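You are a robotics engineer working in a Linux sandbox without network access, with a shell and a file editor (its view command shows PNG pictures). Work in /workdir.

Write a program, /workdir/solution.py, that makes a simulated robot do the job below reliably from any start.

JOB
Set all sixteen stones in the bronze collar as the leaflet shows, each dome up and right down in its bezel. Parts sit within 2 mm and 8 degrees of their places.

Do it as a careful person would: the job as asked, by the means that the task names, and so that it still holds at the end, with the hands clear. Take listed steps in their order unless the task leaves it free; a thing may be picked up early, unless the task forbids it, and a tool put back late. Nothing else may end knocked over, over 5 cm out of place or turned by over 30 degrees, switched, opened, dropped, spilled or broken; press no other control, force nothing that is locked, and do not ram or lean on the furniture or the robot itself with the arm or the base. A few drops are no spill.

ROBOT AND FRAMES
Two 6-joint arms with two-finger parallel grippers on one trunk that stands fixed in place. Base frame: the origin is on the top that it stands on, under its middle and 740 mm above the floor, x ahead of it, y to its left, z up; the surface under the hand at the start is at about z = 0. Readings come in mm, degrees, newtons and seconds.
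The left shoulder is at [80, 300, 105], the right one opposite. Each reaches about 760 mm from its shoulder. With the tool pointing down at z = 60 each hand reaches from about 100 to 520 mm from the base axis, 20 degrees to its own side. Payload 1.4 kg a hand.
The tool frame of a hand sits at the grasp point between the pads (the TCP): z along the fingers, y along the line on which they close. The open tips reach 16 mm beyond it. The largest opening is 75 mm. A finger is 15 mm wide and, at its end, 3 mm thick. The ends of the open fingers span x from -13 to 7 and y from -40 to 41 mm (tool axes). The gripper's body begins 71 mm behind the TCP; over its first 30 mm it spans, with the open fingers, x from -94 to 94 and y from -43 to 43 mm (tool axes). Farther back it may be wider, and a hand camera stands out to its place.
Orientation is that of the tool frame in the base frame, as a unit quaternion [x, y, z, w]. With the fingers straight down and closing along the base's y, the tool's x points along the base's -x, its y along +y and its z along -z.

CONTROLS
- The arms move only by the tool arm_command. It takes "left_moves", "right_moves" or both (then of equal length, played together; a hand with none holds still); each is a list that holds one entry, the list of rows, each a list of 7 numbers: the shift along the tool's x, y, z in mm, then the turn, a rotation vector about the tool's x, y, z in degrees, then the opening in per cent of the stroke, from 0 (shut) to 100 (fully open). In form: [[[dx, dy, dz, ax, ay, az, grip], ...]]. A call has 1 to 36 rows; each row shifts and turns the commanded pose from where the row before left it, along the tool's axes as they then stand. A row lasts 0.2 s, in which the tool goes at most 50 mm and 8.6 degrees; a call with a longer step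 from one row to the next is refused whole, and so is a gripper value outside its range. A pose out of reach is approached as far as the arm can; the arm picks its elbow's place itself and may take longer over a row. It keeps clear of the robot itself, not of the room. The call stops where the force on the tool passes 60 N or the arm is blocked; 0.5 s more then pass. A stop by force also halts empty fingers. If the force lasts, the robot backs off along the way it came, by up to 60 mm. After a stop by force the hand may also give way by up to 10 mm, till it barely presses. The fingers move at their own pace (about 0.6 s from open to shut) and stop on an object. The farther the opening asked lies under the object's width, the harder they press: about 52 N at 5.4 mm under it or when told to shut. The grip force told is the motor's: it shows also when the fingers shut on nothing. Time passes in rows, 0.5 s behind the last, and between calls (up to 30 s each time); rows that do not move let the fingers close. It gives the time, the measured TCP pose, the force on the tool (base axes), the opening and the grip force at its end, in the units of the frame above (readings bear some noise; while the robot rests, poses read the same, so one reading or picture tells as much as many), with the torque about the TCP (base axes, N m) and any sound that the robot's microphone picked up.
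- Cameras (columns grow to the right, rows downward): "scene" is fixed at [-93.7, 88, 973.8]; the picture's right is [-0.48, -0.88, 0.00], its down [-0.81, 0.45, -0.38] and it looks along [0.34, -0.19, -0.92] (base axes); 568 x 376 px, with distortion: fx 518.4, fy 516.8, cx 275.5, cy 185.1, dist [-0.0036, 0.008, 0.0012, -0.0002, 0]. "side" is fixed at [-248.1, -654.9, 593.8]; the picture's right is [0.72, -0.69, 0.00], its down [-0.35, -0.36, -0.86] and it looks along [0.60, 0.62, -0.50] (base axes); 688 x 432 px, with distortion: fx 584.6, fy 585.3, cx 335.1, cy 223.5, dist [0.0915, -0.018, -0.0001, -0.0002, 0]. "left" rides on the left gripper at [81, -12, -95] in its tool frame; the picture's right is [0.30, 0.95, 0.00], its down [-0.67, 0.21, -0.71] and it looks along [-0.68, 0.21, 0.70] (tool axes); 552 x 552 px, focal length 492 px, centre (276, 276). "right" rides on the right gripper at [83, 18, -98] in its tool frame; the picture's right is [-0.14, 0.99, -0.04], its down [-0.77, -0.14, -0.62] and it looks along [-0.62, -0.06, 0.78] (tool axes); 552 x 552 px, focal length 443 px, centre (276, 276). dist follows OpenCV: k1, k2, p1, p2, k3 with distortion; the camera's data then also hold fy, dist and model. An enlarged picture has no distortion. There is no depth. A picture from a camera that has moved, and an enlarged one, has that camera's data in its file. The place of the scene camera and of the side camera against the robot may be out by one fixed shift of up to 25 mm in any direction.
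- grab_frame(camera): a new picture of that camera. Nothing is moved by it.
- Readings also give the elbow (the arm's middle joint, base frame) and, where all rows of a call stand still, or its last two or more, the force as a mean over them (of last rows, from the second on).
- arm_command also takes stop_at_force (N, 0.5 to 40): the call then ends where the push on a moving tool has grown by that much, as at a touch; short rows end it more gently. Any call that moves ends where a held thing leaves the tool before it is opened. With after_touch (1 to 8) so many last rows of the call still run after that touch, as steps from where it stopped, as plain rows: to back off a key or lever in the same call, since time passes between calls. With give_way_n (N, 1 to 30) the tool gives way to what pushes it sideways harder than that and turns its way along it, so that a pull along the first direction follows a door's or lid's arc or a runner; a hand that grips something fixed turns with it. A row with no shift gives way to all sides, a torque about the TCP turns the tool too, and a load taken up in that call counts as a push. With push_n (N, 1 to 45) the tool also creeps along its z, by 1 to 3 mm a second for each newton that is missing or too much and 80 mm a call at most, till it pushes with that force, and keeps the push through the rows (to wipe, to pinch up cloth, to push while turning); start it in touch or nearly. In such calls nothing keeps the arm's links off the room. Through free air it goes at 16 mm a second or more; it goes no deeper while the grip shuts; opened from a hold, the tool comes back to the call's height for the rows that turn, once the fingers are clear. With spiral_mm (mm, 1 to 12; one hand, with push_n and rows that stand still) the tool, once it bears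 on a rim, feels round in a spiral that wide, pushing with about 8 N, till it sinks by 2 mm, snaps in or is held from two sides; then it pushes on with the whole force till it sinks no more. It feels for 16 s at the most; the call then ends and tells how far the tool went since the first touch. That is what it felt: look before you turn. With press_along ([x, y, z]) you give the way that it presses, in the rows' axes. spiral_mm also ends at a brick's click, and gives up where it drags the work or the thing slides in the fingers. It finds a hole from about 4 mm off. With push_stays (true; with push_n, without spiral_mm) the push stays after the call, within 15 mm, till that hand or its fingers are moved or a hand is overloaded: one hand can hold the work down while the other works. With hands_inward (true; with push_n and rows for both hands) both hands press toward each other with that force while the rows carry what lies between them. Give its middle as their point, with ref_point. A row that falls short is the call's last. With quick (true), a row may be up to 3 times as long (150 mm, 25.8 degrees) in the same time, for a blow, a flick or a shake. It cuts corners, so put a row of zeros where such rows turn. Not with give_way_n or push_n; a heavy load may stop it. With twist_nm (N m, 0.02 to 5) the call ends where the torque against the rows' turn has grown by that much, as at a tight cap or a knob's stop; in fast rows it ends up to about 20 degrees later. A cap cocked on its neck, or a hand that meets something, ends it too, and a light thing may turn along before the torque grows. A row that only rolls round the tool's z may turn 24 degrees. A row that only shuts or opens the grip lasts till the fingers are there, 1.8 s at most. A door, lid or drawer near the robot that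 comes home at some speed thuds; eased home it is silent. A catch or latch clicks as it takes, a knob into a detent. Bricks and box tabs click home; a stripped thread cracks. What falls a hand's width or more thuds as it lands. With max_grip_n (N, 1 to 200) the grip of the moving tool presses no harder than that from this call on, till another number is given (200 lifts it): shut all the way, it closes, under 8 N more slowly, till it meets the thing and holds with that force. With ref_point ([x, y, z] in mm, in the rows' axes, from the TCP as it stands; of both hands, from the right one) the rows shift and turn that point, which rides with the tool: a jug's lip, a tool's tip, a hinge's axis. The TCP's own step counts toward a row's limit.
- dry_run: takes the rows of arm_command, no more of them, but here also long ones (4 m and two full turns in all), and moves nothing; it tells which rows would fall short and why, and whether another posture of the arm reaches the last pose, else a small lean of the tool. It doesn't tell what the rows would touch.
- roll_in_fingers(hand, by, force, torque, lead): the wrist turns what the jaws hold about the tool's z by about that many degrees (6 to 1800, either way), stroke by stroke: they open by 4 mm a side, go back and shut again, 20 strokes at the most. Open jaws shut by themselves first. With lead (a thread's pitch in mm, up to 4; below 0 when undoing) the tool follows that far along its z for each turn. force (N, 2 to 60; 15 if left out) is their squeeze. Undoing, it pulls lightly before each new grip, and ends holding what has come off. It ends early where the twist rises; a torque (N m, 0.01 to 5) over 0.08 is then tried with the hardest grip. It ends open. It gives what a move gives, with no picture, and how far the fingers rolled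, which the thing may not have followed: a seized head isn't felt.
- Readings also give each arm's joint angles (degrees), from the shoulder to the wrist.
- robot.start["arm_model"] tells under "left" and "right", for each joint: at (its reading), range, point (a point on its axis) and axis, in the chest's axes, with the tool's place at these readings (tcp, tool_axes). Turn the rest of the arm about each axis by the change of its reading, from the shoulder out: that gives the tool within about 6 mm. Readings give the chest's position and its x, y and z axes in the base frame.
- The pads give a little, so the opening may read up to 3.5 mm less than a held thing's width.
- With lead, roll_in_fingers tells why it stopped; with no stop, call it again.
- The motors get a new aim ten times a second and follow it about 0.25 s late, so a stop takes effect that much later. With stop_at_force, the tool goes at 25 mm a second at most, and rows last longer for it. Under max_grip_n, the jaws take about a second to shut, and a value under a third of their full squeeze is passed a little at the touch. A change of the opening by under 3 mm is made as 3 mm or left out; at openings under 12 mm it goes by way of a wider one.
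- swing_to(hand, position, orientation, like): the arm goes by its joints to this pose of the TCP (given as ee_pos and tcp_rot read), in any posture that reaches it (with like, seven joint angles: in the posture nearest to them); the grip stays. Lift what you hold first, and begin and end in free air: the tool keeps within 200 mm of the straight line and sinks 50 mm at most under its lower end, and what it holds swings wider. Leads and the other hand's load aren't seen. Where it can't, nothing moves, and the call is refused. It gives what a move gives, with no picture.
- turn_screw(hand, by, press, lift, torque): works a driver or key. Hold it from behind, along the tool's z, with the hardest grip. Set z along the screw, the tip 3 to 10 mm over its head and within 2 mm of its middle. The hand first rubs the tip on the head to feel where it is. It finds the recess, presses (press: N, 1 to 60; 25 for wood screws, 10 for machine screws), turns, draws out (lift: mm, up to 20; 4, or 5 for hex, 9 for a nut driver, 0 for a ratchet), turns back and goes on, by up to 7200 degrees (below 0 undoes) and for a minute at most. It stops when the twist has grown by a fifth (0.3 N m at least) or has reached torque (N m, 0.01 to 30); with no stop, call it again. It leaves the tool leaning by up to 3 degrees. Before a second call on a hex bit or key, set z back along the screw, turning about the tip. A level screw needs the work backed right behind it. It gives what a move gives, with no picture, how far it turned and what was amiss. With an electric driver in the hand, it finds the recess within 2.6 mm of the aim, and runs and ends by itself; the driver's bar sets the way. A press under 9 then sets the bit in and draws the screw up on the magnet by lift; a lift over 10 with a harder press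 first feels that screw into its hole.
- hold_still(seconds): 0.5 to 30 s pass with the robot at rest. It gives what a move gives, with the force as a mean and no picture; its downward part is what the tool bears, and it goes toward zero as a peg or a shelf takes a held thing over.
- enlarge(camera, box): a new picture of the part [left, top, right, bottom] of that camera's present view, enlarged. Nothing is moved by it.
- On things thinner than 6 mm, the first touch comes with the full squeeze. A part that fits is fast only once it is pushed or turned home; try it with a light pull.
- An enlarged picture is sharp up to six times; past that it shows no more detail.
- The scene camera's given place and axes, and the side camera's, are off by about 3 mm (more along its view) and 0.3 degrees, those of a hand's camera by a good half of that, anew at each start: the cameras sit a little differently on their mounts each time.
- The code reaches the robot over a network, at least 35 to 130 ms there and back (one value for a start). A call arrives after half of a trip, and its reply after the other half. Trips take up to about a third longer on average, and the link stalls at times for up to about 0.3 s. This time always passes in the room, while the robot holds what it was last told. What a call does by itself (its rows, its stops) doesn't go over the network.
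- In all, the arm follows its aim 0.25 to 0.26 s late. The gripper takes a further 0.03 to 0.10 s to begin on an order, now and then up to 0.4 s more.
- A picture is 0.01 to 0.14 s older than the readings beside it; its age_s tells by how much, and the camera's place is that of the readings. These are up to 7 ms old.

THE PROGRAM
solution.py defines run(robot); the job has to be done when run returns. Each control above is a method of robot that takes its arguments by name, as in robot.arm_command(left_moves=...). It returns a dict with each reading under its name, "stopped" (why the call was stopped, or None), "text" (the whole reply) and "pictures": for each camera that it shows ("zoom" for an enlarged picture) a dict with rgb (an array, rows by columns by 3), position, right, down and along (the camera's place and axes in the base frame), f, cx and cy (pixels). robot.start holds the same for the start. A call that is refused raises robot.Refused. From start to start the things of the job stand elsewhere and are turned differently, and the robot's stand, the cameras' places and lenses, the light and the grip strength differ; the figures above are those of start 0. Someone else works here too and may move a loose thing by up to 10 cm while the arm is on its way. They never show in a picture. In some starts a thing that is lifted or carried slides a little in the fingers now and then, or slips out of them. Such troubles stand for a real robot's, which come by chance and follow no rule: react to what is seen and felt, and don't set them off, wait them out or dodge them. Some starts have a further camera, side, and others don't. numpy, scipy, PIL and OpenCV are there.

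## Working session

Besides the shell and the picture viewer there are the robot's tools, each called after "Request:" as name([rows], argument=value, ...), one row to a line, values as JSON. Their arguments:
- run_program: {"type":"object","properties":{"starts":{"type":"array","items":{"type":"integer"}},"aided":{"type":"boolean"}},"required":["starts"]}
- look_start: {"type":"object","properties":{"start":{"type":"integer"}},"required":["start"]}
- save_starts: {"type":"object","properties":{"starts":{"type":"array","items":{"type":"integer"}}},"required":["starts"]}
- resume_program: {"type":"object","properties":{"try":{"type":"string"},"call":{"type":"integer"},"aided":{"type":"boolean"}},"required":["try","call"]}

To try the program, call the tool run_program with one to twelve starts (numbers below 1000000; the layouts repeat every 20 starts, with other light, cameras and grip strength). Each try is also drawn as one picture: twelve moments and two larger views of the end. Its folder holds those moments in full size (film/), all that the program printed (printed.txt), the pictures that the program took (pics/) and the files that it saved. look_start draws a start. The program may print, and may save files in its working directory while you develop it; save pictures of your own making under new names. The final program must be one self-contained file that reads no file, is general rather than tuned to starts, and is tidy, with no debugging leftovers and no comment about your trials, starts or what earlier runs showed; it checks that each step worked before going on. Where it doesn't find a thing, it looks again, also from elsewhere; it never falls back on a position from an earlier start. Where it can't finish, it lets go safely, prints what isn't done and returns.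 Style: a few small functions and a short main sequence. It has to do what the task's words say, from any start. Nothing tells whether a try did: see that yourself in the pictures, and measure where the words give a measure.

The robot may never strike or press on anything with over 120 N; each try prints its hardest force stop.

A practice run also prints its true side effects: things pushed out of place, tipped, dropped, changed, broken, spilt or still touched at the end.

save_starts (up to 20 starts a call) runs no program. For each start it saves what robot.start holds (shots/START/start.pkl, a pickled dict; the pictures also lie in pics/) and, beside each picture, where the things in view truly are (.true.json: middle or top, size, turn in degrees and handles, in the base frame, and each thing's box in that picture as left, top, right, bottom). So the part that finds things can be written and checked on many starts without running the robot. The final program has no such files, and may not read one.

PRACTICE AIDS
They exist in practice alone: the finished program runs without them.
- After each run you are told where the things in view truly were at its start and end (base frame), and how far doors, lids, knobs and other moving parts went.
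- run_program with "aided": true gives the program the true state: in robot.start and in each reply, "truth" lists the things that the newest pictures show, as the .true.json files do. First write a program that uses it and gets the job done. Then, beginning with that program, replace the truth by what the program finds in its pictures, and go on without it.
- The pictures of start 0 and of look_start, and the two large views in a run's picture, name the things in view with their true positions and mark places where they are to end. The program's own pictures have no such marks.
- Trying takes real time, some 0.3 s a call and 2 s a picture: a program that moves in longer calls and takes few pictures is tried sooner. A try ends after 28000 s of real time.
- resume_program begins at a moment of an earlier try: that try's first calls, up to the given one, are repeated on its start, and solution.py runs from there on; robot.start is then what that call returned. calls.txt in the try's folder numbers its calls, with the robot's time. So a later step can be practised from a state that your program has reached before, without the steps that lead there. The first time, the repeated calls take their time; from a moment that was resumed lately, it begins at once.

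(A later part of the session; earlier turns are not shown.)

```bash
cd /workdir && cat src/p3*.py src/p4*.py
```

```text
# ---------------------------------------------------------------- the arms

UPPER_ARM, FOREARM, WRIST_DROP = 264.0, (245.0, 60.0), 74.0
DOWN = turn(Y, 180)
WRIST_TO_TOOL = shift(-44, 0, -166.3) @ DOWN
JOINT_LOW = np.array([-135, -75, 24, -84, 8, -114])
JOINT_HIGH = np.array([150, 105, 171, 85, 172, 114])
BASE_PLAY = 0.11
FRICTION_LAG = np.array([0.14, 0.18, 0.23, 0.18, 0.14, 0.17])
FORCE_LIMIT = 32
STROKE = 75.0
TIP = 16.0
# A finger from its tip up: z, least x, greatest x and thickness, in the tool's axes.
FINGER = ((16, -5, 7, 2.7), (-6, -30, 7, 7), (-50, -90, 10, 28), (-72, -90, 10, 28))


def link_frames(side, q):
    """Frames of the hand's pitch link and of the tool; side is 1 for the left arm, else -1."""
    pitch = (shift(60, 300 * side, 105) @ turn(Z, -side * q[0]) @ shift(20, 0, 0) @ turn(Y, q[1])
             @ shift(0, 0, UPPER_ARM) @ turn(Y, q[2] - 90) @ shift(FOREARM[0], 0, FOREARM[1])
             @ turn(Y, q[3] - 90) @ shift(0, 0, -WRIST_DROP))
    return pitch, pitch @ turn(X, side * (q[4] - 90)) @ turn(Z, side * q[5]) @ WRIST_TO_TOOL


def forward(side, q):
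    return link_frames(side, q)[1]


def inverse(side, tool):
    """Joint angles for a tool pose; out of reach, those of the stretched arm."""
    wrist = tool @ inv(WRIST_TO_TOOL)
    x, y, z = wrist[:3, 3] - (60, 300 * side, 105)
    swing = math.degrees(math.atan2(y, x))
    R = turn(Z, -swing) @ wrist
    pitch, lean, roll = math.atan2(R[0, 2], R[2, 2]), math.asin(-R[1, 2]), math.atan2(R[1, 0], R[1, 1])
    out, up = math.hypot(x, y) - 20 + WRIST_DROP * math.sin(pitch), z + WRIST_DROP * math.cos(pitch)
    span, fore = math.hypot(out, up), math.hypot(*FOREARM)
    rise = math.acos(np.clip((UPPER_ARM ** 2 + span ** 2 - fore ** 2) / (2 * UPPER_ARM * span), -1, 1))
    bend = math.acos(np.clip((span ** 2 - UPPER_ARM ** 2 - fore ** 2) / (2 * UPPER_ARM * fore), -1, 1))
    shoulder, elbow = math.atan2(out, up) - rise, bend + math.atan2(FOREARM[1], FOREARM[0])
    return np.degrees([-side * math.radians(swing), shoulder, elbow, pitch + math.pi - shoulder - elbow,
                       math.pi / 2 + side * lean, side * roll])


def joint_room(q):
    return min((q - JOINT_LOW).min(), (JOINT_HIGH - q).min())


def finger_bodies(width):
    """Convex pieces of the fingers and the palm, in the tool's axes."""
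    bodies = [np.array([(x, sign * (width / 2 + out), z) for z, x0, x1, thick in pair
                        for x in (x0, x1) for out in (0, thick)])
              for sign in (1, -1) for pair in zip(FINGER, FINGER[1:])]
    return bodies + [grid((-90, 5), (-45, 45), (-58, -72))]


class Arm:
    """One arm, with a model of how its true pose differs from its readings."""

    # Spread of the errors: base pose, offsets of joints 2 to 6, wrist sag, camera bracket.
    ERROR_SIGMA = np.array([4, 4, 4, 1, 1, 3, 1, 1, 3, 3, 3, 0.6, 0.6, 2.5, 2.5, 2.5, 0.25, 0.25, 0.25])

    def __init__(self, robot, hand):
        self.robot, self.hand, self.side = robot, hand, 1 if hand == "left" else -1
        self.reply = robot.start
        picture = robot.start["pictures"][hand]
        axes = Rotation.from_matrix(np.transpose(robot.start["arm_model"][hand]["tool_axes"]))
        self.aim = pose(axes.as_matrix(), self.read("ee_pos"))
        self.bracket = inv(self.aim) @ camera_pose(picture)
        self.eye = self.bracket.copy()
        self.white = np.ones(3)
        self.lens = View(picture, self.eye, self.white)
        self.errors = np.zeros(len(self.ERROR_SIGMA))
        self.play = 0.0
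        self.opening = STROKE
        self.load = None
        self.rested = True

    def read(self, name):
        return self.reply[f"{self.hand}_{name}"]

    def reading(self):
        return pose(Rotation.from_quat(self.read("tcp_rot")).as_matrix(), self.read("ee_pos"))

    def joints(self):
        return inverse(self.side, self.reading())

    def faults(self, q, play, errors):
        """The true base's offset, the joints' offsets and the true camera bracket."""
        sag = np.sin(np.radians([q[1] + q[2] + q[3] - 180, q[4] - 90])) * errors[11:13]
        base = shift(60, 300 * self.side, 105)
        offsets = np.array([play, *errors[6:8], *errors[8:10] - sag, errors[10]])
        return base @ untwist(errors) @ inv(base), offsets, self.bracket @ untwist(errors[13:])

    def camera_at(self, q, play=0.0, errors=None):
        base, offsets, bracket = self.faults(q, play, self.errors if errors is None else errors)
        return base @ forward(self.side, q + offsets) @ bracket

    def tool(self):
        """Where the tool truly is."""
        return self.camera_at(self.joints(), self.play) @ inv(self.eye)

    def solve(self, tool):
        """The joint readings at which the tool truly has this pose."""
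        base, offsets, bracket = self.faults(inverse(self.side, tool), 0.0, self.errors)
        q = inverse(self.side, inv(base) @ tool @ self.eye @ inv(bracket))
        return q - self.faults(q - offsets, 0.0, self.errors)[1]

    def line(self, start, goal, step):
        """Joint angles along a straight way on which the hand turns as the joints allow."""
        first, last = forward(self.side, start), forward(self.side, goal)
        count = math.ceil(max(distance(first, last) / step, np.abs(goal - start).max() / 6, 1))
        way = []
        for share in np.arange(1, count + 1) / count:
            q = start + share * (goal - start)
            tool = forward(self.side, q)
            tool[:3, 3] = first[:3, 3] + share * (last - first)[:3, 3]
            straight = inverse(self.side, tool)
            way.append(np.clip(straight, JOINT_LOW - 2, JOINT_HIGH + 2))
        return way

    def play_rows(self, rows, **options):
        before = self.joints()[0]
        moves = {f"{self.hand}_moves": [[[*map(float, row), 100 * self.opening / STROKE] for row in rows]]}
        try:
            self.reply = self.robot.arm_command(**moves, **options)
        except self.robot.Refused as refusal:
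            raise Trouble(f"a move was refused: {refusal}") from refusal
        self.play = np.clip(self.play + before - self.joints()[0], -BASE_PLAY, BASE_PLAY)
        self.rested = False
        if self.reply["stopped"]:
            self.aim = self.reading()
            raise Trouble(f"a move was stopped: {self.reply['stopped']}")

    def rows_along(self, way):
        rows, last = [], self.aim
        for tool in (forward(self.side, q) for q in way):
            step = twist(inv(last) @ tool)
            parts = math.ceil(max(np.linalg.norm(step[:3]) / 48, np.linalg.norm(step[3:]) / 8.4, 1))
            stops = [untwist(step * i / parts) for i in range(parts + 1)]
            rows += [twist(inv(a) @ b) for a, b in zip(stops, stops[1:])]
            last = tool
        return rows

    def follow(self, way):
        """Move through these joint angles; half of what the soft joints leave over is made up in the next move."""
        lead = FRICTION_LAG * np.tanh(10 * (way[-1] - [self.joints(), *way][-5:][0]))
        rows, force = self.rows_along(np.array([*way, way[-1]]) + lead), np.linalg.norm(self.read("contact_force"))
        for i in range(0, len(rows), 36):
            self.play_rows(rows[i:i + 36])
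        miss = twist(inv(forward(self.side, way[-1])) @ self.reading())
        self.aim = forward(self.side, way[-1] + lead) @ untwist(0.5 * miss)
        if np.linalg.norm(miss[:3]) > 25 or np.linalg.norm(miss[3:]) > 7:
            raise Trouble("a move fell short")
        if np.linalg.norm(self.read("contact_force")) > max(FORCE_LIMIT, force):
            raise Trouble("the hand met something")

    def go(self, tool, step=8.0):
        goal = np.clip(self.solve(tool), JOINT_LOW - 2, JOINT_HIGH + 2)
        self.follow(self.line(self.joints(), goal, step))

    def settle(self, tool, within):
        """Go to a pose, and again while the tool rests too far off; tell how far off it ends."""
        for _ in range(3):
            self.go(tool)
            if distance(self.tool(), tool) < within:
                break
        return distance(self.tool(), tool)

    def set_opening(self, width, force=200):
        self.opening = float(np.clip(width, 0, STROKE))
        self.play_rows(np.zeros((2, 6)), max_grip_n=force)
        return self.read("width")

    def look(self, point=None, radius=0.0):
        """A picture from the hand: all of it, or enlarged round a point."""
        if not self.rested:
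            self.reply, self.rested = self.robot.hold_still(seconds=0.5), True
        height, width = self.lens.hidden.shape
        box = [0, 0, width, height]
        if point is not None:
            self.lens.camera = self.tool() @ self.eye
            half = int(np.clip(radius * self.lens.px_per_mm(point), width / 12, min(width, height) / 2))
            u, v = np.clip(self.lens.project(point), half, (width - half, height - half))
            box = [int(u) - half, int(v) - half, int(u) + half, int(v) + half]
        picture = self.robot.enlarge(camera=self.hand, box=box)["pictures"]["zoom"]
        q = inverse(self.side, camera_pose(picture) @ inv(self.bracket))
        view = View(picture, self.camera_at(q, self.play), self.white)
        view.joints, view.play, view.tool = q, self.play, view.camera @ inv(self.eye)
        view.hide([apply(view.tool, body) for body in finger_bodies(self.read("width"))], 1.0)
        return view

    def sight(self):
        """The line of sight through the half of the picture that is free of the fingers, in the tool's axes."""
        return unit(self.eye[:3, :3] @ (0, -0.26, 1))

    def gazing(self, point, rotation, reach):
        return shift(*point) @ rotation @ shift(*-(self.eye[:3, 3] + reach * self.sight()))


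# ---------------------------------------------------------------- seeing the collar

def goldness(rgb):
    return (rgb[..., 1] - rgb[..., 2]) / (rgb[..., 1] + rgb[..., 2] + 12)


def peak_offset(values, index):
    """Sub-sample place of each row's peak."""
    rows = np.arange(len(index))
    a, b, c = (values[rows, index + i] for i in (-1, 0, 1))
    return np.clip(0.5 * (a - c) / np.minimum(a - 2 * b + c, -1e-6), -1, 1)


def edge_normals(view, points, normals, camera=None):
    """The normals of level edges, as they lie in the picture."""
    along = view.project(points + 0.1 * np.cross(UP, normals), camera) - view.project(points, camera)
    return unit(along)[:, ::-1] * (-1, 1)


def collar_edges(view, camera, scale, reach):
    """Search across the expected outline for the step from bronze to the dark pad."""
    points = COLLAR_EDGE * scale
    uv = view.project(points, camera)
    normal = edge_normals(view, points, COLLAR_NORMAL, camera)
    steps = np.arange(-reach - 5, reach + 5.1, 0.5)
    lines = uv[:, None] + normal[:, None] * steps[:, None]
    rgb, shown = sample(view.rgb, lines), view.shows(lines)
    gold, level = goldness(rgb), rgb @ (0.4, 0.6, -0.7)
    fall = -ndimage.gaussian_filter1d(level, 1.5, axis=1, order=1)[:, 10:-10]
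    inside, outside = np.s_[:, 2:-18], np.s_[:, 18:-2]
    score = fall / (np.abs(level[inside]) + 10) * shown[inside] * shown[outside]
    typical = np.percentile(gold[shown], 75) if shown.any() else 1.0
    score *= (gold[inside] - gold[outside] > 0.35 * typical) & (gold[inside] > 0.55 * typical)
    best = np.clip(score.argmax(1), 1, score.shape[1] - 2)
    found = score[np.arange(len(best)), best] > 0.02
    edge = uv + normal * (steps[best + 10] + 0.5 * peak_offset(fall, best))[:, None]
    return found, edge[found], normal[found], shown.all(1).sum()


def track_collar(view, collar, scale, reaches, doubt=30.0):
    """Refine the collar's pose in a picture; give it, its edge points and their share of those in view."""
    start, state = inv(collar) @ view.camera, np.zeros(8)
    sigma = [doubt] * 3 + [doubt / 5] * 3 + [0.3, 0.15]
    for reach in reaches:
        camera = start @ untwist(state)
        found, edge, normal, expected = collar_edges(view, camera, scale, reach)
        if found.sum() < 25:
            return collar, 0, 0.0
        points = COLLAR_EDGE[found] * scale
        wall = np.outer(((camera[:3, 3] - points) * COLLAR_NORMAL[found]).sum(1) > 0, UP)
        for _ in range(4):
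            miss, J = jacobian(lambda v: v[6] + (normal * (
                view.project(points - wall * v[7], start @ untwist(v)) - edge)).sum(1), state)
            noise = max(0.15, 1.5 * np.median(np.abs(miss)))
            weight = 1 / (noise ** 2 + (miss / 2) ** 2 + (miss / 3) ** 4 / noise ** 2)
            state = state + newton_step(miss, J, weight, state, sigma)
    count = int((np.abs(miss) < 0.8).sum())
    return view.camera @ inv(start @ untwist(state)), count, count / max(expected, 1)


def match_collar(view, plane, half, cell, shapes):
    """For each scale and yaw, how well and where the collar's shape matches on a plane."""
    xs = np.arange(-half, half, cell)
    gold = view.flatten(goldness(view.rgb) * (1 - view.hidden), plane, xs, xs)
    for scale, yaw in shapes:
        pattern = np.zeros((101, 101), np.float32)
        for polygon, sign in ((PAD, -1), (COLLAR, 1)):
            corners = apply(turn(Z, yaw), lifted(polygon))[:, :2] * scale / cell + 50
            cv2.fillPoly(pattern, [np.round(corners * 16).astype(np.int32)], sign, shift=4)
        for sign in (1, -1):
            pattern[pattern == sign] /= (pattern == sign).sum()
        _, score, _, (i, j) = cv2.minMaxLoc(cv2.matchTemplate(gold, pattern, cv2.TM_CCORR))
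        yield score, scale, plane @ shift(xs[i + 50], xs[j + 50], 0) @ turn(Z, yaw)


def best_track(view, matches):
    """Of these rough matches, the one that tracks best: pose, edge points, their share, and scale."""
    fits = [(*track_collar(view, guess, scale, (30, 20, 12, 6, 3, 3)), scale) for _, scale, guess in matches]
    return max(fits, key=lambda fit: fit[1])


def search_collar(view, scales, height):
    """Find the collar anywhere in a picture; give its pose and scale, or None."""
    matches = match_collar(view, shift(300, 0, height), 460, 4, product(scales, range(0, 360, 7)))
    collar, count, share, scale = best_track(view, sorted(matches, key=lambda match: -match[0])[:8])
    if count < 0.6 * len(COLLAR_EDGE) or share < 0.75 or angle_between(collar[:3, Z], UP) > 12:
        return None
    return collar, scale


def fit_calibration(arms, sightings, collar, scale):
    """Fit the arms' errors and the collar's pose and scale to all sightings; give these two, and the misfit."""
    sigma = np.concatenate([[100, 100, 20, 30, 0.1]] + [Arm.ERROR_SIGMA] * len(arms))
    prior = np.r_[collar[:2, 3], 28, heading(collar), 1, np.zeros(len(sigma) - 5)]
    x = np.concatenate([collar[:3, 3], [heading(collar), scale]] + [arm.errors for arm in arms])
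    focus = shift(0, -50, 220)

    def misses(x):
        errors, result = dict(zip(arms, np.split(x[5:], len(arms)))), []
        for arm, joints, play, seen in sightings:
            camera = shift(*x[:3]) @ turn(Z, x[3]) @ pose(seen[:3, :3], seen[:3, 3] * x[4])
            model = arm.camera_at(joints, play, errors[arm])
            result.append(twist(inv(model @ focus) @ camera @ focus) / (0.4, 0.4, 0.4, 0.1, 0.1, 0.1))
        return np.concatenate(result)

    for softness in (1e3, 10, 3):
        miss, J = jacobian(misses, x)
        x = x + newton_step(miss, J, 1 / np.hypot(1, miss / softness), x - prior, sigma)
    for arm, errors in zip(arms, np.split(x[5:], len(arms))):
        arm.errors = errors
    misfit = max(np.sqrt(np.mean(misses(x) ** 2)), *(np.linalg.norm(arm.errors[:2]) / 5 for arm in arms))
    return shift(*x[:3]) @ turn(Z, x[3]), x[4], misfit
```

```bash
cd /workdir && cat src/p9a*.py src/p9b*.py
```

```text
# ---------------------------------------------------------------- planning

HOVER = 22.0
PICK_GAP, RELEASE_GAP = 9.0, 5.0
TIP_MIDDLE, TIP_HALF = 1.0, 6.0


@dataclass(eq=False)
class Hold:
    """The tool's pose in a stone's axes; slant is its angle from the dome's axis."""
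    tool: np.ndarray
    width: float
    slant: float
    cost: float
    can_set: bool


@dataclass
class Move:
    cost: float
    arm: Arm
    stone: Stone
    hold: Hold


@cache
def holds(cut, scale):
    """All the ways to hold a stone, those from the dome's side first."""
    waist, found = shift(0, cut.waist * scale, 0), []
    points, normals = resample(cut.outline - (0, cut.waist), 360)
    for axes in [turn(Z, spin) for spin in range(0, 360, 15)] + [turn(X, 90), turn(X, -90)]:
        closing, by_sides = axes[:3, Y], axes[Z, Z] > 0.5
        width = 2 * np.abs(apply(inv(waist), cut.body * scale) @ closing).max()
        wedge = by_sides * max(angle_between(normals[np.argmax(unit(points) @ way)], way)
                               for way in (closing[:2], -closing[:2]))
        for pitch in range(-180, 180, 5) if wedge < 32 else ():
            rotation = axes @ turn(Y, pitch)
            slant = tilt(rotation)
            shallow = min(1.5, 2 - TIP_HALF * math.sin(math.radians(slant))) if slant < 21 else 1.5
            for depth, can_set in ((shallow, wedge < 8 and slant < 21), (4.5, False)):
                tool = waist @ rotation @ DOWN @ shift(-TIP_MIDDLE, 0, depth - TIP)
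                found.append(Hold(tool, width, slant, slant + 0.4 * wedge + 0.7 * width - depth, can_set))
    return sorted(found, key=lambda hold: hold.cost)


def backed_off(tool, height):
    """The tool, raised in the plane of its pads."""
    return shift(*height * unit(UP - tool[Z, Y] * tool[:3, Y])) @ tool


def awkwardness(arm, tool, width, boxes, least=1.0):
    """How cramped it is to come down to this pose and leave again; infinite if it can't be done."""
    if tool[Z, Z] > -0.7 or abs(tool[Z, Y]) > 0.55 or joint_room(inverse(arm.side, tool)) < -6:
        return math.inf
    cost = 25 * abs(tool[Z, Y])
    for height in (0, HOVER):
        q = arm.solve(backed_off(tool, height))
        if joint_room(q) < least or (room := clearance(arm, q, width, boxes)) < least:
            return math.inf
        cost += 2 * max(0, 4 - room) + 0.3 * max(0, 12 - joint_room(q)) + 0.01 * abs(q[5])
    return cost


def best_seat(scene, arm, bezel, grip, width, least=1.0):
    """Of the turns in which a stone fits its bezel, the handiest for this grip: its cost and the seat."""
    boxes = scene.obstacles(bezel, *(s for s in scene.stones if distance(s.pose, scene.collar @ bezel.seat) < 10))
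    seats = [bezel.seat @ turn(Z, spin) for spin in range(0, 360, max(30, 360 // bezel.cut.turns))]
    costs = [awkwardness(arm, scene.collar @ seat @ grip, width + RELEASE_GAP, boxes, least) for seat in seats]
    return min(costs), seats[np.argmin(costs)]


def best_move(scene, stone, lying, bezel=None, slant=180, least=1.0):
    """The best way to take up a stone that lies so; with a bezel, one in which it can be set at once."""
    boxes, best = scene.obstacles(stone), Move(math.inf, None, stone, None)
    for hold, arm in product(holds(stone.cut, scene.scale), scene.nearest_arms(lying[:3, 3])):
        if hold.cost + 3 > best.cost:
            break
        if hold.slant <= slant and (hold.can_set or not bezel):
            cost = hold.cost + awkwardness(arm, lying @ hold.tool, hold.width + PICK_GAP, boxes, least)
            if bezel and cost < best.cost:
                cost += best_seat(scene, arm, bezel, hold.tool, hold.width)[0]
            if cost < best.cost:
                best = Move(cost, arm, stone, hold)
    return best if best.arm else None


def free_places(scene, near):
    """Level places with room for a stone, the nearest first."""
    places = scene.ground(grid(np.arange(110, 440, 10), np.arange(-340, 341, 10)))
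    taken = [bounds(stone.pose, scene.body(stone.cut)) for stone in scene.stones] + scene.furniture()
    free = gaps(places + 5 * UP, taken) > 36
    for step in lifted(polar(27, np.arange(0, 360, 30))):
        free &= np.abs(scene.ground(places + step) - places)[:, Z] < 1
    outline = np.float32(apply(scene.collar, lifted(COLLAR * scene.scale))[:, :2])
    chosen = []
    for place in sorted(places[free], key=lambda place: math.dist(place, near)):
        if all(math.dist(place, other) > 38 for other in chosen) and cv2.pointPolygonTest(outline, place[:2], True) < -30:
            chosen.append(place)
    return chosen


def resting(body, rotation):
    """The pose in which a body, turned so, touches the ground under the origin."""
    return pose(rotation[:3, :3], -(body @ rotation[Z, :3]).min() * UP)


def releases(body, held):
    """Poses from which a held stone settles on its foot, side or dome, each with the pose that it settles in."""
    options = []
    for pitch in range(-40, 41, 5):
        released = resting(body, turn(Y, pitch) @ DOWN @ held)
        lean = (tilt(released) + 45) % 90 - 45
        settled = resting(body, untwist(np.r_[0, 0, 0, lean * unit(np.cross(released[:3, Z], UP))]) @ released)
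        if abs(lean) < 29:
            options.append((tilt(settled) + abs(lean) + released[Z, 3] + 0.1 * abs(pitch), released, settled))
    return [option[1:] for option in sorted(options, key=lambda option: option[0])]


def put_downs(scene, arm, near):
    """Ways to put the held stone down, the more upright the sooner: the tool's pose, and how the stone will lie."""
    boxes, places, held = scene.obstacles(), free_places(scene, near), arm.load.pose
    for (released, settled), place in product(releases(scene.body(arm.load.cut), held), places):
        facing = math.degrees(math.atan2(place[Y] - 300 * arm.side, place[X] - 60))
        for yaw in (0, 30, -30, 60, -60, 90, -90):
            frame = shift(*place) @ turn(Z, facing + yaw)
            if awkwardness(arm, frame @ released @ inv(held), arm.read("width") + 12, boxes, 0.5) < 12:
                yield frame @ released @ inv(held), frame @ settled


def helps(scene, stone, lying, bezel):
    """Whether a stone that lies so can be set, or be turned further toward upright."""
    if tilt(lying) < 45:
        return best_move(scene, stone, lying, bezel, 11, 3.0) is not None
    return best_move(scene, stone, lying, slant=tilt(lying) - 33) is not None


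# ---------------------------------------------------------------- handling stones

GRIP_FORCE = 25
SEAT_PLAY, SEAT_TURN = 1.4, 6.0


def spot_stone(scene, arm, stone, expected, guesses, sigma):
    """A stone's fit in one close view; the guesses at how it has moved, and sigma, are in the tool's axes."""
    sighting = sight(scene, arm, stone.kind, expected[:3, 3])
    tool = sighting.view.tool
    expected = tool @ stone.pose if stone is arm.load else expected
    pivot = pose(tool[:3, :3], apply(expected, (0, stone.cut.waist * scene.scale, 0)))
    local = inv(pivot) @ expected
    body = apply(local, scene.body(stone.cut))
    fits = [refine([sighting], body, pivot @ guess, sigma, 0.01) for guess in [np.eye(4), *guesses]]
    best = max(fits, key=lambda fit: fit.score + 0.12 * (fit is fits[0]) - 0.01 * distance(fit.pose, pivot))
    return Fit(inv(tool) @ best.pose @ local, best.score, best.seen)


def holding(arm):
    return arm.opening == 0 and arm.read("width") > 8


def check_load(scene, arm):
    """See how the stone sits between the pads, along which it may have slid or turned."""
    if not holding(arm):
        raise Trouble("the stone is not in the fingers")
    across = unit(np.cross((arm.load.pose - arm.eye)[:3, 3], (0, 1, 0)))
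    guesses = [shift(*slide * across) @ turn(Y, pitch) for slide in (-4, -2, 0, 2, 4) for pitch in (-12, 0, 12)]
    spin = 0.7 if arm.load.cut in (SQUARE, HEXAGON) else 3
    fit = spot_stone(scene, arm, arm.load, arm.tool() @ arm.load.pose, guesses, (0.6, 0.2, 0.6, 0.5, 1.2, spin))
    if fit.score > GOOD_FIT:
        arm.load.pose = fit.pose


def pick(scene, move):
    arm, stone, grip = move.arm, move.stone, move.hold.tool
    arm.opening = move.hold.width + PICK_GAP
    scene.last_handled = stone.pose[:3, 3]
    try:
        travel(scene, arm, backed_off(stone.pose @ grip, HOVER))
    finally:
        scene.stones.remove(stone)
    guesses = [shift(*step, 0) for step in polar(2.8, np.arange(0, 360, 60))]
    fit = spot_stone(scene, arm, stone, stone.pose, guesses, (1.2, 1.2, 0.4, 1, 1, 2))
    if fit.seen > 0.4:
        if fit.score < GOOD_FIT - 0.07:
            raise Trouble("the stone no longer lies as it did")
        stone.pose = arm.tool() @ fit.pose
    arm.settle(backed_off(stone.pose @ grip, 12), 1.5)
    arm.go(backed_off(stone.pose @ grip, 3), 5)
    if arm.settle(backed_off(stone.pose @ grip, 0.4), 1.0) > 3:
        raise Trouble("the fingers did not get round the stone")
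    offset = (inv(arm.tool()) @ stone.pose - inv(grip))[:3, 3] * (1, 0, 1)
    arm.set_opening(0, GRIP_FORCE)
    if not holding(arm) or arm.read("width") > move.hold.width + 3:
        let_go(arm)
        raise Trouble("the fingers missed the stone")
    arm.load = Stone(stone.kind, stone.cut, shift(*offset) @ inv(grip))
    arm.go(shift(0, 0, 30) @ arm.tool(), 8)
    check_load(scene, arm)


def let_go(arm, gap=12.0):
    arm.load = None
    arm.set_opening(arm.read("width") + gap)
    tool = arm.tool()
    arm.go(backed_off(tool, 12), 4)
    arm.go(backed_off(tool, HOVER + 4))


def put_down(scene, arm, bezel=None):
    """Lay the held stone on a free place; with a bezel, so that it is a step nearer to being set."""
    near = arm.tool()[:3, 3] * (1, 0.5, 0) if bezel else np.array([280, 220 * arm.side, 0])
    helpful = (tool for tool, lying in islice(put_downs(scene, arm, near), 400)
               if bezel and helps(scene, arm.load, lying, bezel))
    for tool in islice(chain(helpful, (tool for tool, _ in put_downs(scene, arm, near))), 12):
        if reach_posture(scene, arm, arm.solve(backed_off(tool, HOVER))):
            scene.last_handled = (tool @ arm.load.pose)[:3, 3]
            if arm.settle(backed_off(tool, 8), 2.5) > 4:
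                raise Trouble("something lies where the stone was to go")
            for height in (2, 0):
                arm.go(backed_off(tool, height), 4)
            let_go(arm)
            return
    raise Trouble("there is no place to put the stone down")


def seen_collar(scene, arm):
    """The collar's pose as this hand's camera sees it from here; the known pose itself if it isn't seen."""
    view = arm.look()
    view.hide(scene.bodies(), 1.5)
    collar, _, share = track_collar(view, scene.collar, scene.scale, (14, 7, 3, 3), 1.0)
    return collar if share > 0.55 else scene.collar


def hover_over(scene, arm, bezel):
    """Carry the held stone over its bezel; give the seat that it is turned for."""
    cost, seat = best_seat(scene, arm, bezel, inv(arm.load.pose), arm.read("width"), -1.5)
    if cost == math.inf:
        raise Trouble("the stone can't be set as it is held")
    travel(scene, arm, shift(0, 0, HOVER) @ scene.collar @ seat @ inv(arm.load.pose))
    return seat


def seating_pose(scene, arm, collar, seat):
    """The pose of the tool that seats the stone, after a fresh look at how it is held."""
    check_load(scene, arm)
    return pose((scene.collar @ seat)[:3, :3], (collar @ seat)[:3, 3]) @ inv(arm.load.pose)


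def lower_into(scene, arm, seat, goal):
    """Lower the stone until it is felt to go in, a little further aside at each try."""
    for attempt, aside in enumerate(((0, 0), (0, 0), (1.5, 0), (-1.5, 0), (0, 1.2), (0, -1.2))):
        arm.go(shift(0, 0, 11) @ goal, 5)
        if arm.settle(shift(0, 0, 8) @ goal, 1.5) > 4:
            break
        goal = seating_pose(scene, arm, seen_collar(scene, arm), seat)
        x, y = goal[:2, :2] @ aside
        arm.settle(shift(x, y, 6) @ goal, 0.8)
        for height in (3, 0, -1.5):
            arm.go(shift(x, y, height) @ goal, 2)
        if arm.tool()[Z, 3] - goal[Z, 3] < 2.4 + 0.2 * attempt:
            return
    raise Trouble("the stone does not go into its bezel")


def set_stone(scene, arm, bezel):
    seat = hover_over(scene, arm, bezel)
    collar = seen_collar(scene, arm)
    if collar is scene.collar:
        relocate_collar(scene)
        seat = hover_over(scene, arm, bezel)
        collar = seen_collar(scene, arm)
    lower_into(scene, arm, seat, seating_pose(scene, arm, collar, seat))
    scene.last_handled = (collar @ seat)[:3, 3]
    let_go(arm, RELEASE_GAP)
    arm.set_opening(45)
    bezel.filled = True
    if not looks_seated(scene, arm, bezel, seen_collar(scene, arm)):
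        examine_bezel(scene, bezel)


def looks_seated(scene, arm, bezel, collar):
    """Whether what shows of the stone above the rim is that of a stone which sits right down."""
    seat, body = collar @ bezel.seat, scene.body(bezel.cut)
    sighting, rim = sight(scene, arm, bezel.kind, seat[:3, 3]), (-99, -99, -HALF_HEIGHT * scene.scale / 2)
    down, *raised = (refine([sighting], np.maximum(body + rise * UP, rim), seat, (0.5, 0.5, 0.5, 3, 3, 3), 0.3)
                     for rise in (0, 2.5, 4.5))
    return (down.score > max(0.35, *(fit.score for fit in raised)) and distance(down.pose, seat) < SEAT_PLAY
            and turned_apart(bezel.cut, down.pose, seat) < SEAT_TURN)


def examine_bezel(scene, bezel):
    """Settle a doubt about a set stone from three sides; a stone that isn't seated counts as loose again."""
    point, eyes, verdicts = (scene.collar @ bezel.seat)[:3, 3], [], []
    while len(eyes) < 3 and (arm := face_anew(scene, point, 45, eyes)):
        verdicts.append(looks_seated(scene, arm, bezel, seen_collar(scene, arm)))
    bezel.filled = sum(verdicts) >= 2
    if not bezel.filled:
        inspect(scene, bezel.kind, point)


def recover(scene):
    """After a mishap: get the hand clear, see whether the block has moved, and lay down what is still held."""
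    arm = scene.working
    if arm.load and not holding(arm):
        scene.last_handled, arm.load = (arm.tool() @ arm.load.pose)[:3, 3], None
    with suppress(Trouble):
        arm.settle(backed_off(arm.tool(), max(5, scene.table() + CARRY_HEIGHT - arm.tool()[Z, 3])), 3)
    with suppress(Trouble):
        relocate_collar(scene)
    if arm.load:
        with suppress(Trouble):
            put_down(scene, arm)


def advance(scene, bezel):
    """One move toward filling a bezel: set its stone, or else turn it, pass it over, or make room round it."""
    if scene.working.load:
        raise Trouble("the hand is not free")
    if scene.misses(bezel.kind):
        find_again(scene, bezel.kind)
    stones = [stone for stone in scene.stones if (stone.kind, stone.cut) == (bezel.kind, bezel.cut)]
    if not stones:
        raise Trouble("the stone was not found")
    first = [stone for stone in scene.stones if distance(stone.pose, scene.collar @ bezel.seat) < 30] or stones
    neighbours = [other for other in scene.stones if any(distance(other.pose, s.pose) < 45 for s in first)]
    fitting = [stone for stone in first if stone in stones]
    for candidates, target, least in ((fitting, bezel, 1), (first, None, 1), (neighbours, None, 1), (first, None, -2)):
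        moves = [best_move(scene, stone, stone.pose, target, least=least) for stone in candidates]
        if any(moves):
            move = min(filter(None, moves), key=lambda move: move.cost)
            pick(scene, move)
            if target:
                set_stone(scene, move.arm, bezel)
            else:
                put_down(scene, move.arm, bezel if move.stone in stones else None)
            return
    scene.stones = [stone for stone in scene.stones if stone not in neighbours]
    raise Trouble("the stone can't be reached")


def fill(scene, bezel):
    for _ in range(10):
        if bezel.filled:
            return
        try:
            advance(scene, bezel)
        except Trouble as trouble:
            print(f"{bezel.kind} {bezel.cut.name}: {trouble}")
            recover(scene)


def check_collar(scene):
    """Look at all set stones from the left and from the right, and closely at those that leave a doubt."""
    relocate_collar(scene)
    middle, filled, sure = apply(scene.collar, (0, -55, 0)), [b for b in scene.bezels if b.filled], Counter()
    for arm in scene.nearest_arms(np.zeros(3)):
        if any(aim_camera(scene, arm, middle, reach, toward((-0.3, 0.8 * arm.side, 1))) for reach in (340, 280)):
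            collar = seen_collar(scene, arm)
            sure.update(bezel for bezel in filled if looks_seated(scene, arm, bezel, collar))
    for bezel in filled:
        if sure[bezel] < 2:
            examine_bezel(scene, bezel)


def set_all(scene):
    for bezel in scene.bezels:
        fill(scene, bezel)
    check_collar(scene)
    if not all(bezel.filled for bezel in scene.bezels):
        raise Trouble("not all stones are seated")


def withdraw(scene):
    if scene.working.load:
        recover(scene)
    travel(scene, scene.working, parking(scene.working))


def insist(step, scene):
    """Try a step up to three times; tell whether it worked."""
    for _ in range(3):
        try:
            step(scene)
            return True
        except Trouble as trouble:
            print(f"{step.__name__}: {trouble}")
    return False


def make_room(scene):
    for arm in scene.arms[::-1]:
        scene.working = arm
        arm.go(parking(arm), 30)


def run(robot):
    scene = Scene(robot)
    done = all(insist(step, scene) for step in (make_room, calibrate, read_leaflet, take_stock, set_all))
    insist(withdraw, scene)
    left = [f"{bezel.kind} {bezel.cut.name}" for bezel in scene.bezels if not bezel.filled]
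    print("All sixteen stones are set." if done else f"Not done. Not set or not checked: {', '.join(left) or 'all'}.")
```

```bash
cd /workdir && cat src/p5*.py src/p6*.py
```

```text
# ---------------------------------------------------------------- the bench, and ways through it

COLLAR_HEIGHT, PAD_DEPTH, TRAY_HEIGHT = 31.2, 1.5, 9.0
BLOCK_LOW, BLOCK_HIGH = np.array([-145, -148, -COLLAR_HEIGHT]), np.array([145, 42, -PAD_DEPTH])
CARRY_HEIGHT = 88.0


@dataclass(eq=False)
class Stone:
    """A loose stone; while it is held, its pose is in the tool's axes."""
    kind: str
    cut: Cut
    pose: np.ndarray


@dataclass(eq=False)
class Bezel:
    """A place for a stone; the seat is the set stone's pose in the collar's axes."""
    kind: str
    cut: Cut
    seat: np.ndarray
    filled: bool = False


class Scene:
    """What is known of the bench; the leaflet is given a wide berth until it has been seen."""

    def __init__(self, robot):
        self.arms = [Arm(robot, "left"), Arm(robot, "right")]
        self.working = None
        self.collar, self.scale = None, 1.0
        self.leaflet = box(shift(400, 0, 0) @ turn(Y, 20), (0, -270, 0), (200, 270, 400))
        self.trays, self.stones, self.bezels = [], [], []
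        self.last_handled = np.array([300.0, 0, 0])

    def table(self):
        return 0.0 if self.collar is None else self.collar[Z, 3] - COLLAR_HEIGHT * self.scale

    def body(self, cut):
        return cut.body * self.scale

    def bodies(self):
        """The bodies of all known stones: loose, set or held."""
        places = [(stone.cut, stone.pose) for stone in self.stones]
        places += [(bezel.cut, self.collar @ bezel.seat) for bezel in self.bezels if bezel.filled]
        places += [(arm.load.cut, arm.tool() @ arm.load.pose) for arm in self.arms if arm.load]
        return [apply(place, self.body(cut)) for cut, place in places]

    def block(self):
        if self.collar is None:
            return box(np.eye(4), (90, -290, 0), (470, 230, 50))
        return box(self.collar, BLOCK_LOW * self.scale, BLOCK_HIGH * self.scale)

    def furniture(self):
        """The leaflet, the mast and the feet of the arms."""
        floor = shift(0, 0, self.table())
        feet = [box(floor @ shift(60, y, 0), (-40, -half, 0), (40, half, top))
                for y in (300, -300) for half, top in ((102, 20), (40, 70))]
        return [self.leaflet, box(floor, (-55, -55, 0), (55, 55, 110)), box(floor, (-90, -25, 0), (25, 25, 900)), *feet]

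    def obstacles(self, *without):
        boxes = [box(shift(0, 0, self.table()), (-500, -900, -100), (900, 900, -1)), self.block()]
        boxes += [bounds(stone.pose, self.body(stone.cut)) for stone in self.stones if stone not in without]
        for bezel in (bezel for bezel in self.bezels if bezel not in without):
            top = HALF_HEIGHT if bezel.filled else RIM_HEIGHT - HALF_HEIGHT
            boxes.append(bounds(self.collar @ bezel.seat, np.minimum(bezel.cut.body, (99, 99, top)) * self.scale))
        return boxes + self.trays + self.furniture()

    def ground(self, points):
        """The points, let down on the table, a tray or the block."""
        points = lifted(np.asarray(points)[:, :2], self.table() + 2)
        on_block, on_tray = gaps(points, [self.block()]) < 0, gaps(points, [self.block()] + self.trays) < 0
        height = np.where(on_block, (COLLAR_HEIGHT - PAD_DEPTH) * self.scale, TRAY_HEIGHT * on_tray)
        return points + np.outer(height - 2, UP)

    def nearest_arms(self, point):
        return sorted(self.arms, key=lambda arm: -arm.side * point[Y] - 80 * (arm is self.working))

    def misses(self, kind):
        """Whether fewer loose stones of this kind are known than are still to be set."""
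        wanted = Counter(bezel.cut for bezel in self.bezels if bezel.kind == kind and not bezel.filled)
        return bool(wanted - Counter(stone.cut for stone in self.stones if stone.kind == kind))


def finger_points():
    zs, *columns = np.array(FINGER[::-1], float).T
    levels = [(z, *(np.interp(z, zs, c) for c in columns)) for z in (16, 11, 5, -3, -14, -30, -50, -72)]
    return np.array([(x, y, z) for z, x0, x1, thick in levels for x in np.linspace(x0, x1, 4) for y in (0, thick)])


FINGER_POINTS = finger_points()


def clearance(arm, q, width, boxes):
    """The least room that the hand and its load have at these joint angles, from the boxes and the robot."""
    camera = arm.camera_at(q)
    tool, pitch = camera @ inv(arm.eye), link_frames(arm.side, q)[0]
    finger = FINGER_POINTS + (0, width / 2, 0)
    local = np.vstack([finger, finger * (1, -1, 1), (-44, 0, -100), (20, 0, -105)])
    points = np.vstack([apply(tool, local), camera[:3, 3], apply(pitch, [(0, 0, 0), (65, 0, 0), (0, 0, 74)])])
    radii = np.r_[0.06 * (TIP - local[:-2, Z]), 50, 20, 24, 45, 48, 55]
    shoulder = shift(60, 300 * arm.side, 105) @ turn(Z, -arm.side * q[0]) @ shift(20, 0, 0)
    robot = [box(shoulder, (-62, -46, -110), (36, 46, 36)),
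             box(shoulder @ turn(Y, q[1]), (-34, -40, 0), (34, 40, UPPER_ARM)),
             box(shift(60, -300 * arm.side, 0) @ turn(Z, -30 * arm.side), (-50, -60, 70), (300, 60, 500))]
    return (gaps(points, boxes + robot) - radii).min()


def find_way(scene, arm, goal):
    """Joint angles of a free way to the goal: straight, over the top, or by the middle of the arm's range."""
    start, boxes = arm.joints(), scene.obstacles()
    width = max(arm.opening, arm.read("width"))
    ends = [(forward(arm.side, q), clearance(arm, q, width, boxes)) for q in (start, goal)]

    def free(q):
        tool = forward(arm.side, q)
        needed = min(room - 2.5 + 0.12 * distance(tool, end) for end, room in ends)
        return clearance(arm, q, width, boxes) > min(needed, 20 if arm.load else 14)

    def raised(q, height, over=None):
        tool = arm.camera_at(q) @ inv(arm.eye)
        tool[:3, 3] = *(tool[:2, 3] if over is None else over), max(tool[Z, 3], scene.table() + height)
        return np.clip(arm.solve(tool), JOINT_LOW, JOINT_HIGH)

    def detours():
        yield []
        for x, height in product((None, 280, 220, 340), CARRY_HEIGHT + np.array([0, 25, 60, 100])):
            middle = [] if x is None else [raised(q, height, (x, 220 * arm.side)) for q in (start, goal)]
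            yield [raised(start, height), *middle, raised(goal, height)]
            if middle:
                yield middle

    for detour in detours():
        stops = [start, *detour, goal]
        way = [q for a, b in zip(stops, stops[1:]) if np.abs(a - b).max() > 0.05 for q in arm.line(a, b, 25)]
        if all(map(free, way)):
            return way or [goal]
    return None


def parking(arm):
    return shift(250, 410 * arm.side, 170) @ turn(Z, 30 * arm.side) @ turn(Y, -15) @ DOWN


def reach_posture(scene, arm, q):
    """Go to these joint angles, with the other arm out of the way; tell whether there was a way."""
    way = find_way(scene, arm, q)
    if way is None:
        return False
    if scene.working not in (None, arm):
        travel(scene, scene.working, parking(scene.working))
    scene.working = arm
    arm.follow(way)
    return True


def travel(scene, arm, tool):
    if not reach_posture(scene, arm, np.clip(arm.solve(tool), JOINT_LOW, JOINT_HIGH)):
        raise Trouble("there is no free way for the hand")


GAZES = np.array([turn(Z, yaw) @ turn(Y, pitch) @ turn(X, lean) @ DOWN for yaw, pitch, lean in
                  product(range(-180, 180, 15), range(-60, 31, 10), (-25, -12, 0, 12, 25))])


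def blocked(point, sights, boxes):
    """How much of a stone at this point is hidden from each direction, from 0 to 1."""
    probes = point + sights[:, None] * np.array([12, 18, 26, 36, 50, 70, 100, 140])[:, None]
    return ramp(gaps(probes.reshape(-1, 3), boxes).reshape(len(sights), -1).min(1), 8, -4)


def aim_camera(scene, arm, point, reach, cost):
    """Bring the camera to face a point; cost rates the directions from the point to the camera."""
    boxes, now, options = scene.obstacles(), arm.joints(), []
    ratings = cost(GAZES[:, :3, :3] @ -arm.sight()) + 12 * np.abs(GAZES[:, Z, Y])
    for i in np.argsort(ratings):
        if len(options) > 7 and ratings[i] > min(option[0] for option in options):
            break
        tool = arm.gazing(point, GAZES[i], reach)
        if joint_room(inverse(arm.side, tool)) > -6:
            q = arm.solve(tool)
            if joint_room(q) > 0 and clearance(arm, q, STROKE, boxes) > 18:
                options.append((ratings[i] + 0.08 * np.abs(q - now).max(), q))
    reached = any(reach_posture(scene, arm, q) for _, q in sorted(options, key=lambda option: option[0])[:8])
    if reached and not arm.load and arm.opening < STROKE:
        arm.set_opening(STROKE)
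    return reached


def toward(direction):
    return lambda sights: angle_between(sights, np.asarray(direction, float))


# ---------------------------------------------------------------- seeing stones

CELL = 0.7
DIRECTIONS = 24


def likeness(rgb, kind):
    """How well each pixel's colour suits a kind of stone, from 0 to 1."""
    hue, saturation, value = cv2.split(cv2.cvtColor(rgb, cv2.COLOR_RGB2HSV))
    if kind == HOWLITE:
        return ramp(saturation, 0.4, 0.25)
    if kind == RUBBER:
        return ramp(value / (np.percentile(value, 8) + 5), 2.0, 1.4)
    middle, spread, least = KINDS[kind]
    return (ramp(np.abs((hue - middle + 180) % 360 - 180), 1.2 * spread, 0.8 * spread)
            * ramp(saturation * value / (value + 4), least - 0.08, least + 0.08))


class Sighting:
    """What a close view shows of the outline of a stone of a given kind."""

    def __init__(self, view, kind, point):
        self.view, self.scale = view, view.px_per_mm(point)
        self.like = likeness(cv2.GaussianBlur(view.rgb, (0, 0), 1.5), kind)
        self.contrast = 0.75 * ramp(self.like.mean(), 0.4, 0.25)
        tone = np.log(view.rgb + 20)
        self.tone = cv2.GaussianBlur(tone, (0, 0), 1.3) - 0.8 * cv2.GaussianBlur(tone, (0, 0), 5)
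        grain = np.median(np.linalg.norm(np.diff(self.tone[::4], axis=1), axis=2))
        self.faint = 0.002 + 2.5 * grain

    def evidence(self, slope, inside, outside):
        return slope ** 2 / (slope ** 2 + self.faint ** 2) * (0.25 + 0.75 * inside) * (1 - self.contrast * outside)

    def outline(self, body, count):
        """Points on a body's silhouette: in the picture, their normals there, and in space."""
        uv = self.view.project(body)
        order = cv2.convexHull(uv.astype(np.float32), returnPoints=False)[:, 0]
        points, normals = resample(np.hstack([uv[order], body[order]]), count)
        return points[:, :2], normals, points[:, 2:]

    def cells(self, uv, normals):
        way = np.round(np.arctan2(normals[:, Y], normals[:, X]) * DIRECTIONS / (2 * np.pi)).astype(int)
        column, row = (uv / (CELL * self.scale)).astype(int).T
        return way % DIRECTIONS, row, column

    @cached_property
    def edge_map(self):
        """Coarse evidence of an outline, by the direction that it faces and by its place."""
        gx, gy = (cv2.Sobel(self.tone, -1, *order, scale=1 / 8) for order in ((1, 0), (0, 1)))
        a, b = (cv2.GaussianBlur(part.sum(2), (0, 0), 1.5)[::2, ::2] for part in (gx * gx - gy * gy, 2 * gx * gy))
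        slope = np.sqrt(np.hypot(a, b))
        sharp = (slope > 0.6 * self.faint) & (self.view.hidden[::2, ::2] == 0)
        uv, angle = 2 * np.argwhere(sharp)[:, ::-1] + 0.5, np.arctan2(b, a)[sharp] / 2
        edges = np.zeros((DIRECTIONS, *(np.array(self.like.shape) / (CELL * self.scale) + 1).astype(int)), np.float32)
        for sign in (1, -1):
            normals = sign * np.column_stack([np.cos(angle), np.sin(angle)])
            inside, outside = (ndimage.map_coordinates(self.like, (uv + normals * out * self.scale).T[::-1], order=0)
                               for out in (-0.8, 0.7))
            np.maximum.at(edges, self.cells(uv, normals), self.evidence(slope[sharp], inside, outside))
        return (edges + ndimage.maximum_filter(edges, (3, 1, 1), mode="wrap")
                + 2 * ndimage.maximum_filter(edges, 3, mode="wrap")) / 4

    def scan(self, bodies, middle, offsets):
        """Coarse scores of each body at each offset."""
        moves = (self.view.project(middle + offsets) - self.view.project(middle)) / (CELL * self.scale)
        reach = int(np.abs(moves).max()) + 1
        padded = np.pad((255 * self.edge_map).astype(np.uint8), ((0, 0), (reach, reach), (reach, reach)))
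        windows = np.lib.stride_tricks.sliding_window_view(padded, (2 * reach + 1,) * 2, (1, 2))
        columns, rows = np.round(moves + reach).astype(int).T
        scores = np.zeros((len(bodies), len(offsets)), np.uint16)
        for score, body in zip(scores, bodies):
            uv, normals, _ = self.outline(body, 40)
            uv = np.clip(uv, 0, np.array(self.like.shape[::-1]) - 1)
            score += windows[self.cells(uv, normals)].sum(0, dtype=np.uint16)[rows, columns] // 4
        return scores

    def edges(self, uv, normals, reach, outermost=True):
        """Across an outline: how far off the best edge lies, in mm, and how good it is."""
        steps = np.arange(-reach - 0.8, reach + 0.81, 0.08)
        lines = uv[:, None] + normals[:, None] * steps[:, None] * self.scale
        along = normals[:, None, ::-1] * (-1, 1) * self.scale
        tone = sum(sample(self.tone, lines + along * aside) for aside in (-0.35, 0, 0.35)) / 3
        slope = np.linalg.norm(tone[:, 11:-9] - tone[:, 9:-11], axis=2) / (0.16 * self.scale)
        like, steps = sample(self.like, lines), steps[10:-10]
        score = self.evidence(slope, np.maximum(like[:, :-20], like[:, 5:-15]), like[:, 16:-4] * outermost)
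        score *= (1 - 0.7 * (steps / reach) ** 2) * (slope >= ndimage.maximum_filter1d(slope, 9))
        best = np.clip(score.argmax(1), 1, len(steps) - 2)
        shown = self.view.shows(lines[:, [6, -7]]).all(1)
        return steps[best] + 0.08 * peak_offset(slope, best), score.max(1) * shown, shown

    def foot_evidence(self, body, foot):
        """Above 0 where the sharp rim of the flat foot shows inside the outline, below 0 where it should but doesn't."""
        middle = foot.mean(0)
        if angle_between(middle - body.mean(0), self.view.camera[:3, 3] - middle) > 75:
            return 0.0
        border, outward, _ = self.outline(body, 60)
        uv, normals, _ = self.outline(foot, 60)
        inside = ((border * outward).sum(1) - uv @ outward.T).min(1) > 0.5 * self.scale
        miss, good, shown = self.edges(uv, normals, 0.32, outermost=False)
        return np.mean((good * np.exp(-0.5 * (miss / 0.15) ** 2) - 0.4) * inside * shown)


@dataclass
class Fit:
    pose: np.ndarray
    score: float
    seen: float


def refine(sightings, body, start, sigma, slack=0.6, reaches=(1.6, 1.2, 0.8, 0.48, 0.48, 0.32)):
    """Fit a body's outlines to the edges; sigma is the doubt about its pose, slack that about each view."""
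    state, spread = np.zeros(6 + 2 * len(sightings)), np.r_[sigma, [slack] * 2 * len(sightings)]
    for reach in reaches:
        placed, rows, misses, goods, seen = start @ untwist(state), [], [], [], 0
        for i, sighting in zip(range(6, len(state), 2), sightings):
            uv, normals, points = sighting.outline(apply(placed, body), 80)
            miss, good, shown = sighting.edges(uv + state[i:i + 2] * sighting.scale, normals, reach)
            view, J = sighting.view, np.zeros((len(uv), len(state)))
            outward = unit(view.ray(uv + normals) - view.ray(uv)) @ start[:3, :3]
            J[:, :3], J[:, 3:6] = outward, np.radians(np.cross((points - placed[:3, 3]) @ start[:3, :3], outward))
            J[:, i:i + 2] = normals
            rows.append(J), misses.append(miss), goods.append(good)
            seen += shown.sum()
        J, miss, good = map(np.concatenate, (rows, misses, goods))
        left = miss
        for softness in (reach / 2, reach / 4, reach / 4):
            step = newton_step(-miss, J, 10 * good / (1 + (left / softness) ** 2) ** 2, state, spread)
            left = miss - J @ step
        state = state + step
    score = (good * np.exp(-0.5 * (left / 0.13) ** 2)).sum() / max(seen, 0.4 * len(good))
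    placed, foot = start @ untwist(state), slice(len(body) // (len(DOME) + 2))
    shifted = [apply(placed, body) + s.view.camera[:3, :2] @ off for s, off in zip(sightings, state[6:].reshape(-1, 2))]
    rim = np.mean([s.foot_evidence(points, points[foot]) for s, points in zip(sightings, shifted)])
    return Fit(placed, score + 0.4 * rim - 0.01 * np.mean(np.square(state[6:] / slack)), seen / len(good))


def orientations(cut, tilts, step):
    """Rotations that cover these tilts, about a step apart."""
    spins = np.linspace(0, 360 / cut.turns, math.ceil(360 / cut.turns / step), endpoint=False)
    return [turn(Z, swing) @ turn(Y, tilt) @ turn(Z, spin) for tilt in tilts for spin in spins for swing in
            np.linspace(0, 360, max(1, round(360 * math.sin(math.radians(tilt)) / step)), endpoint=False)]


def search(sightings, body, rotations, middle, span, count, doubt=20.0):
    """The likeliest poses of a body near a point, refined, the best first."""
    offsets = grid(*(np.arange(-half, half + 0.1) for half in span))
    bodies = [apply(rotation, body) + middle for rotation in rotations]
    scores = sum(sighting.scan(bodies, middle, offsets) for sighting in sightings)
    starts = [shift(*middle + offsets[scores[i].argmax()]) @ rotations[i] for i in np.argsort(scores.max(1))[-count:]]
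    fits = [refine(sightings, body, start, [3] * 3 + [doubt] * 3) for start in starts]
    return sorted(fits, key=lambda fit: -fit.score)
```

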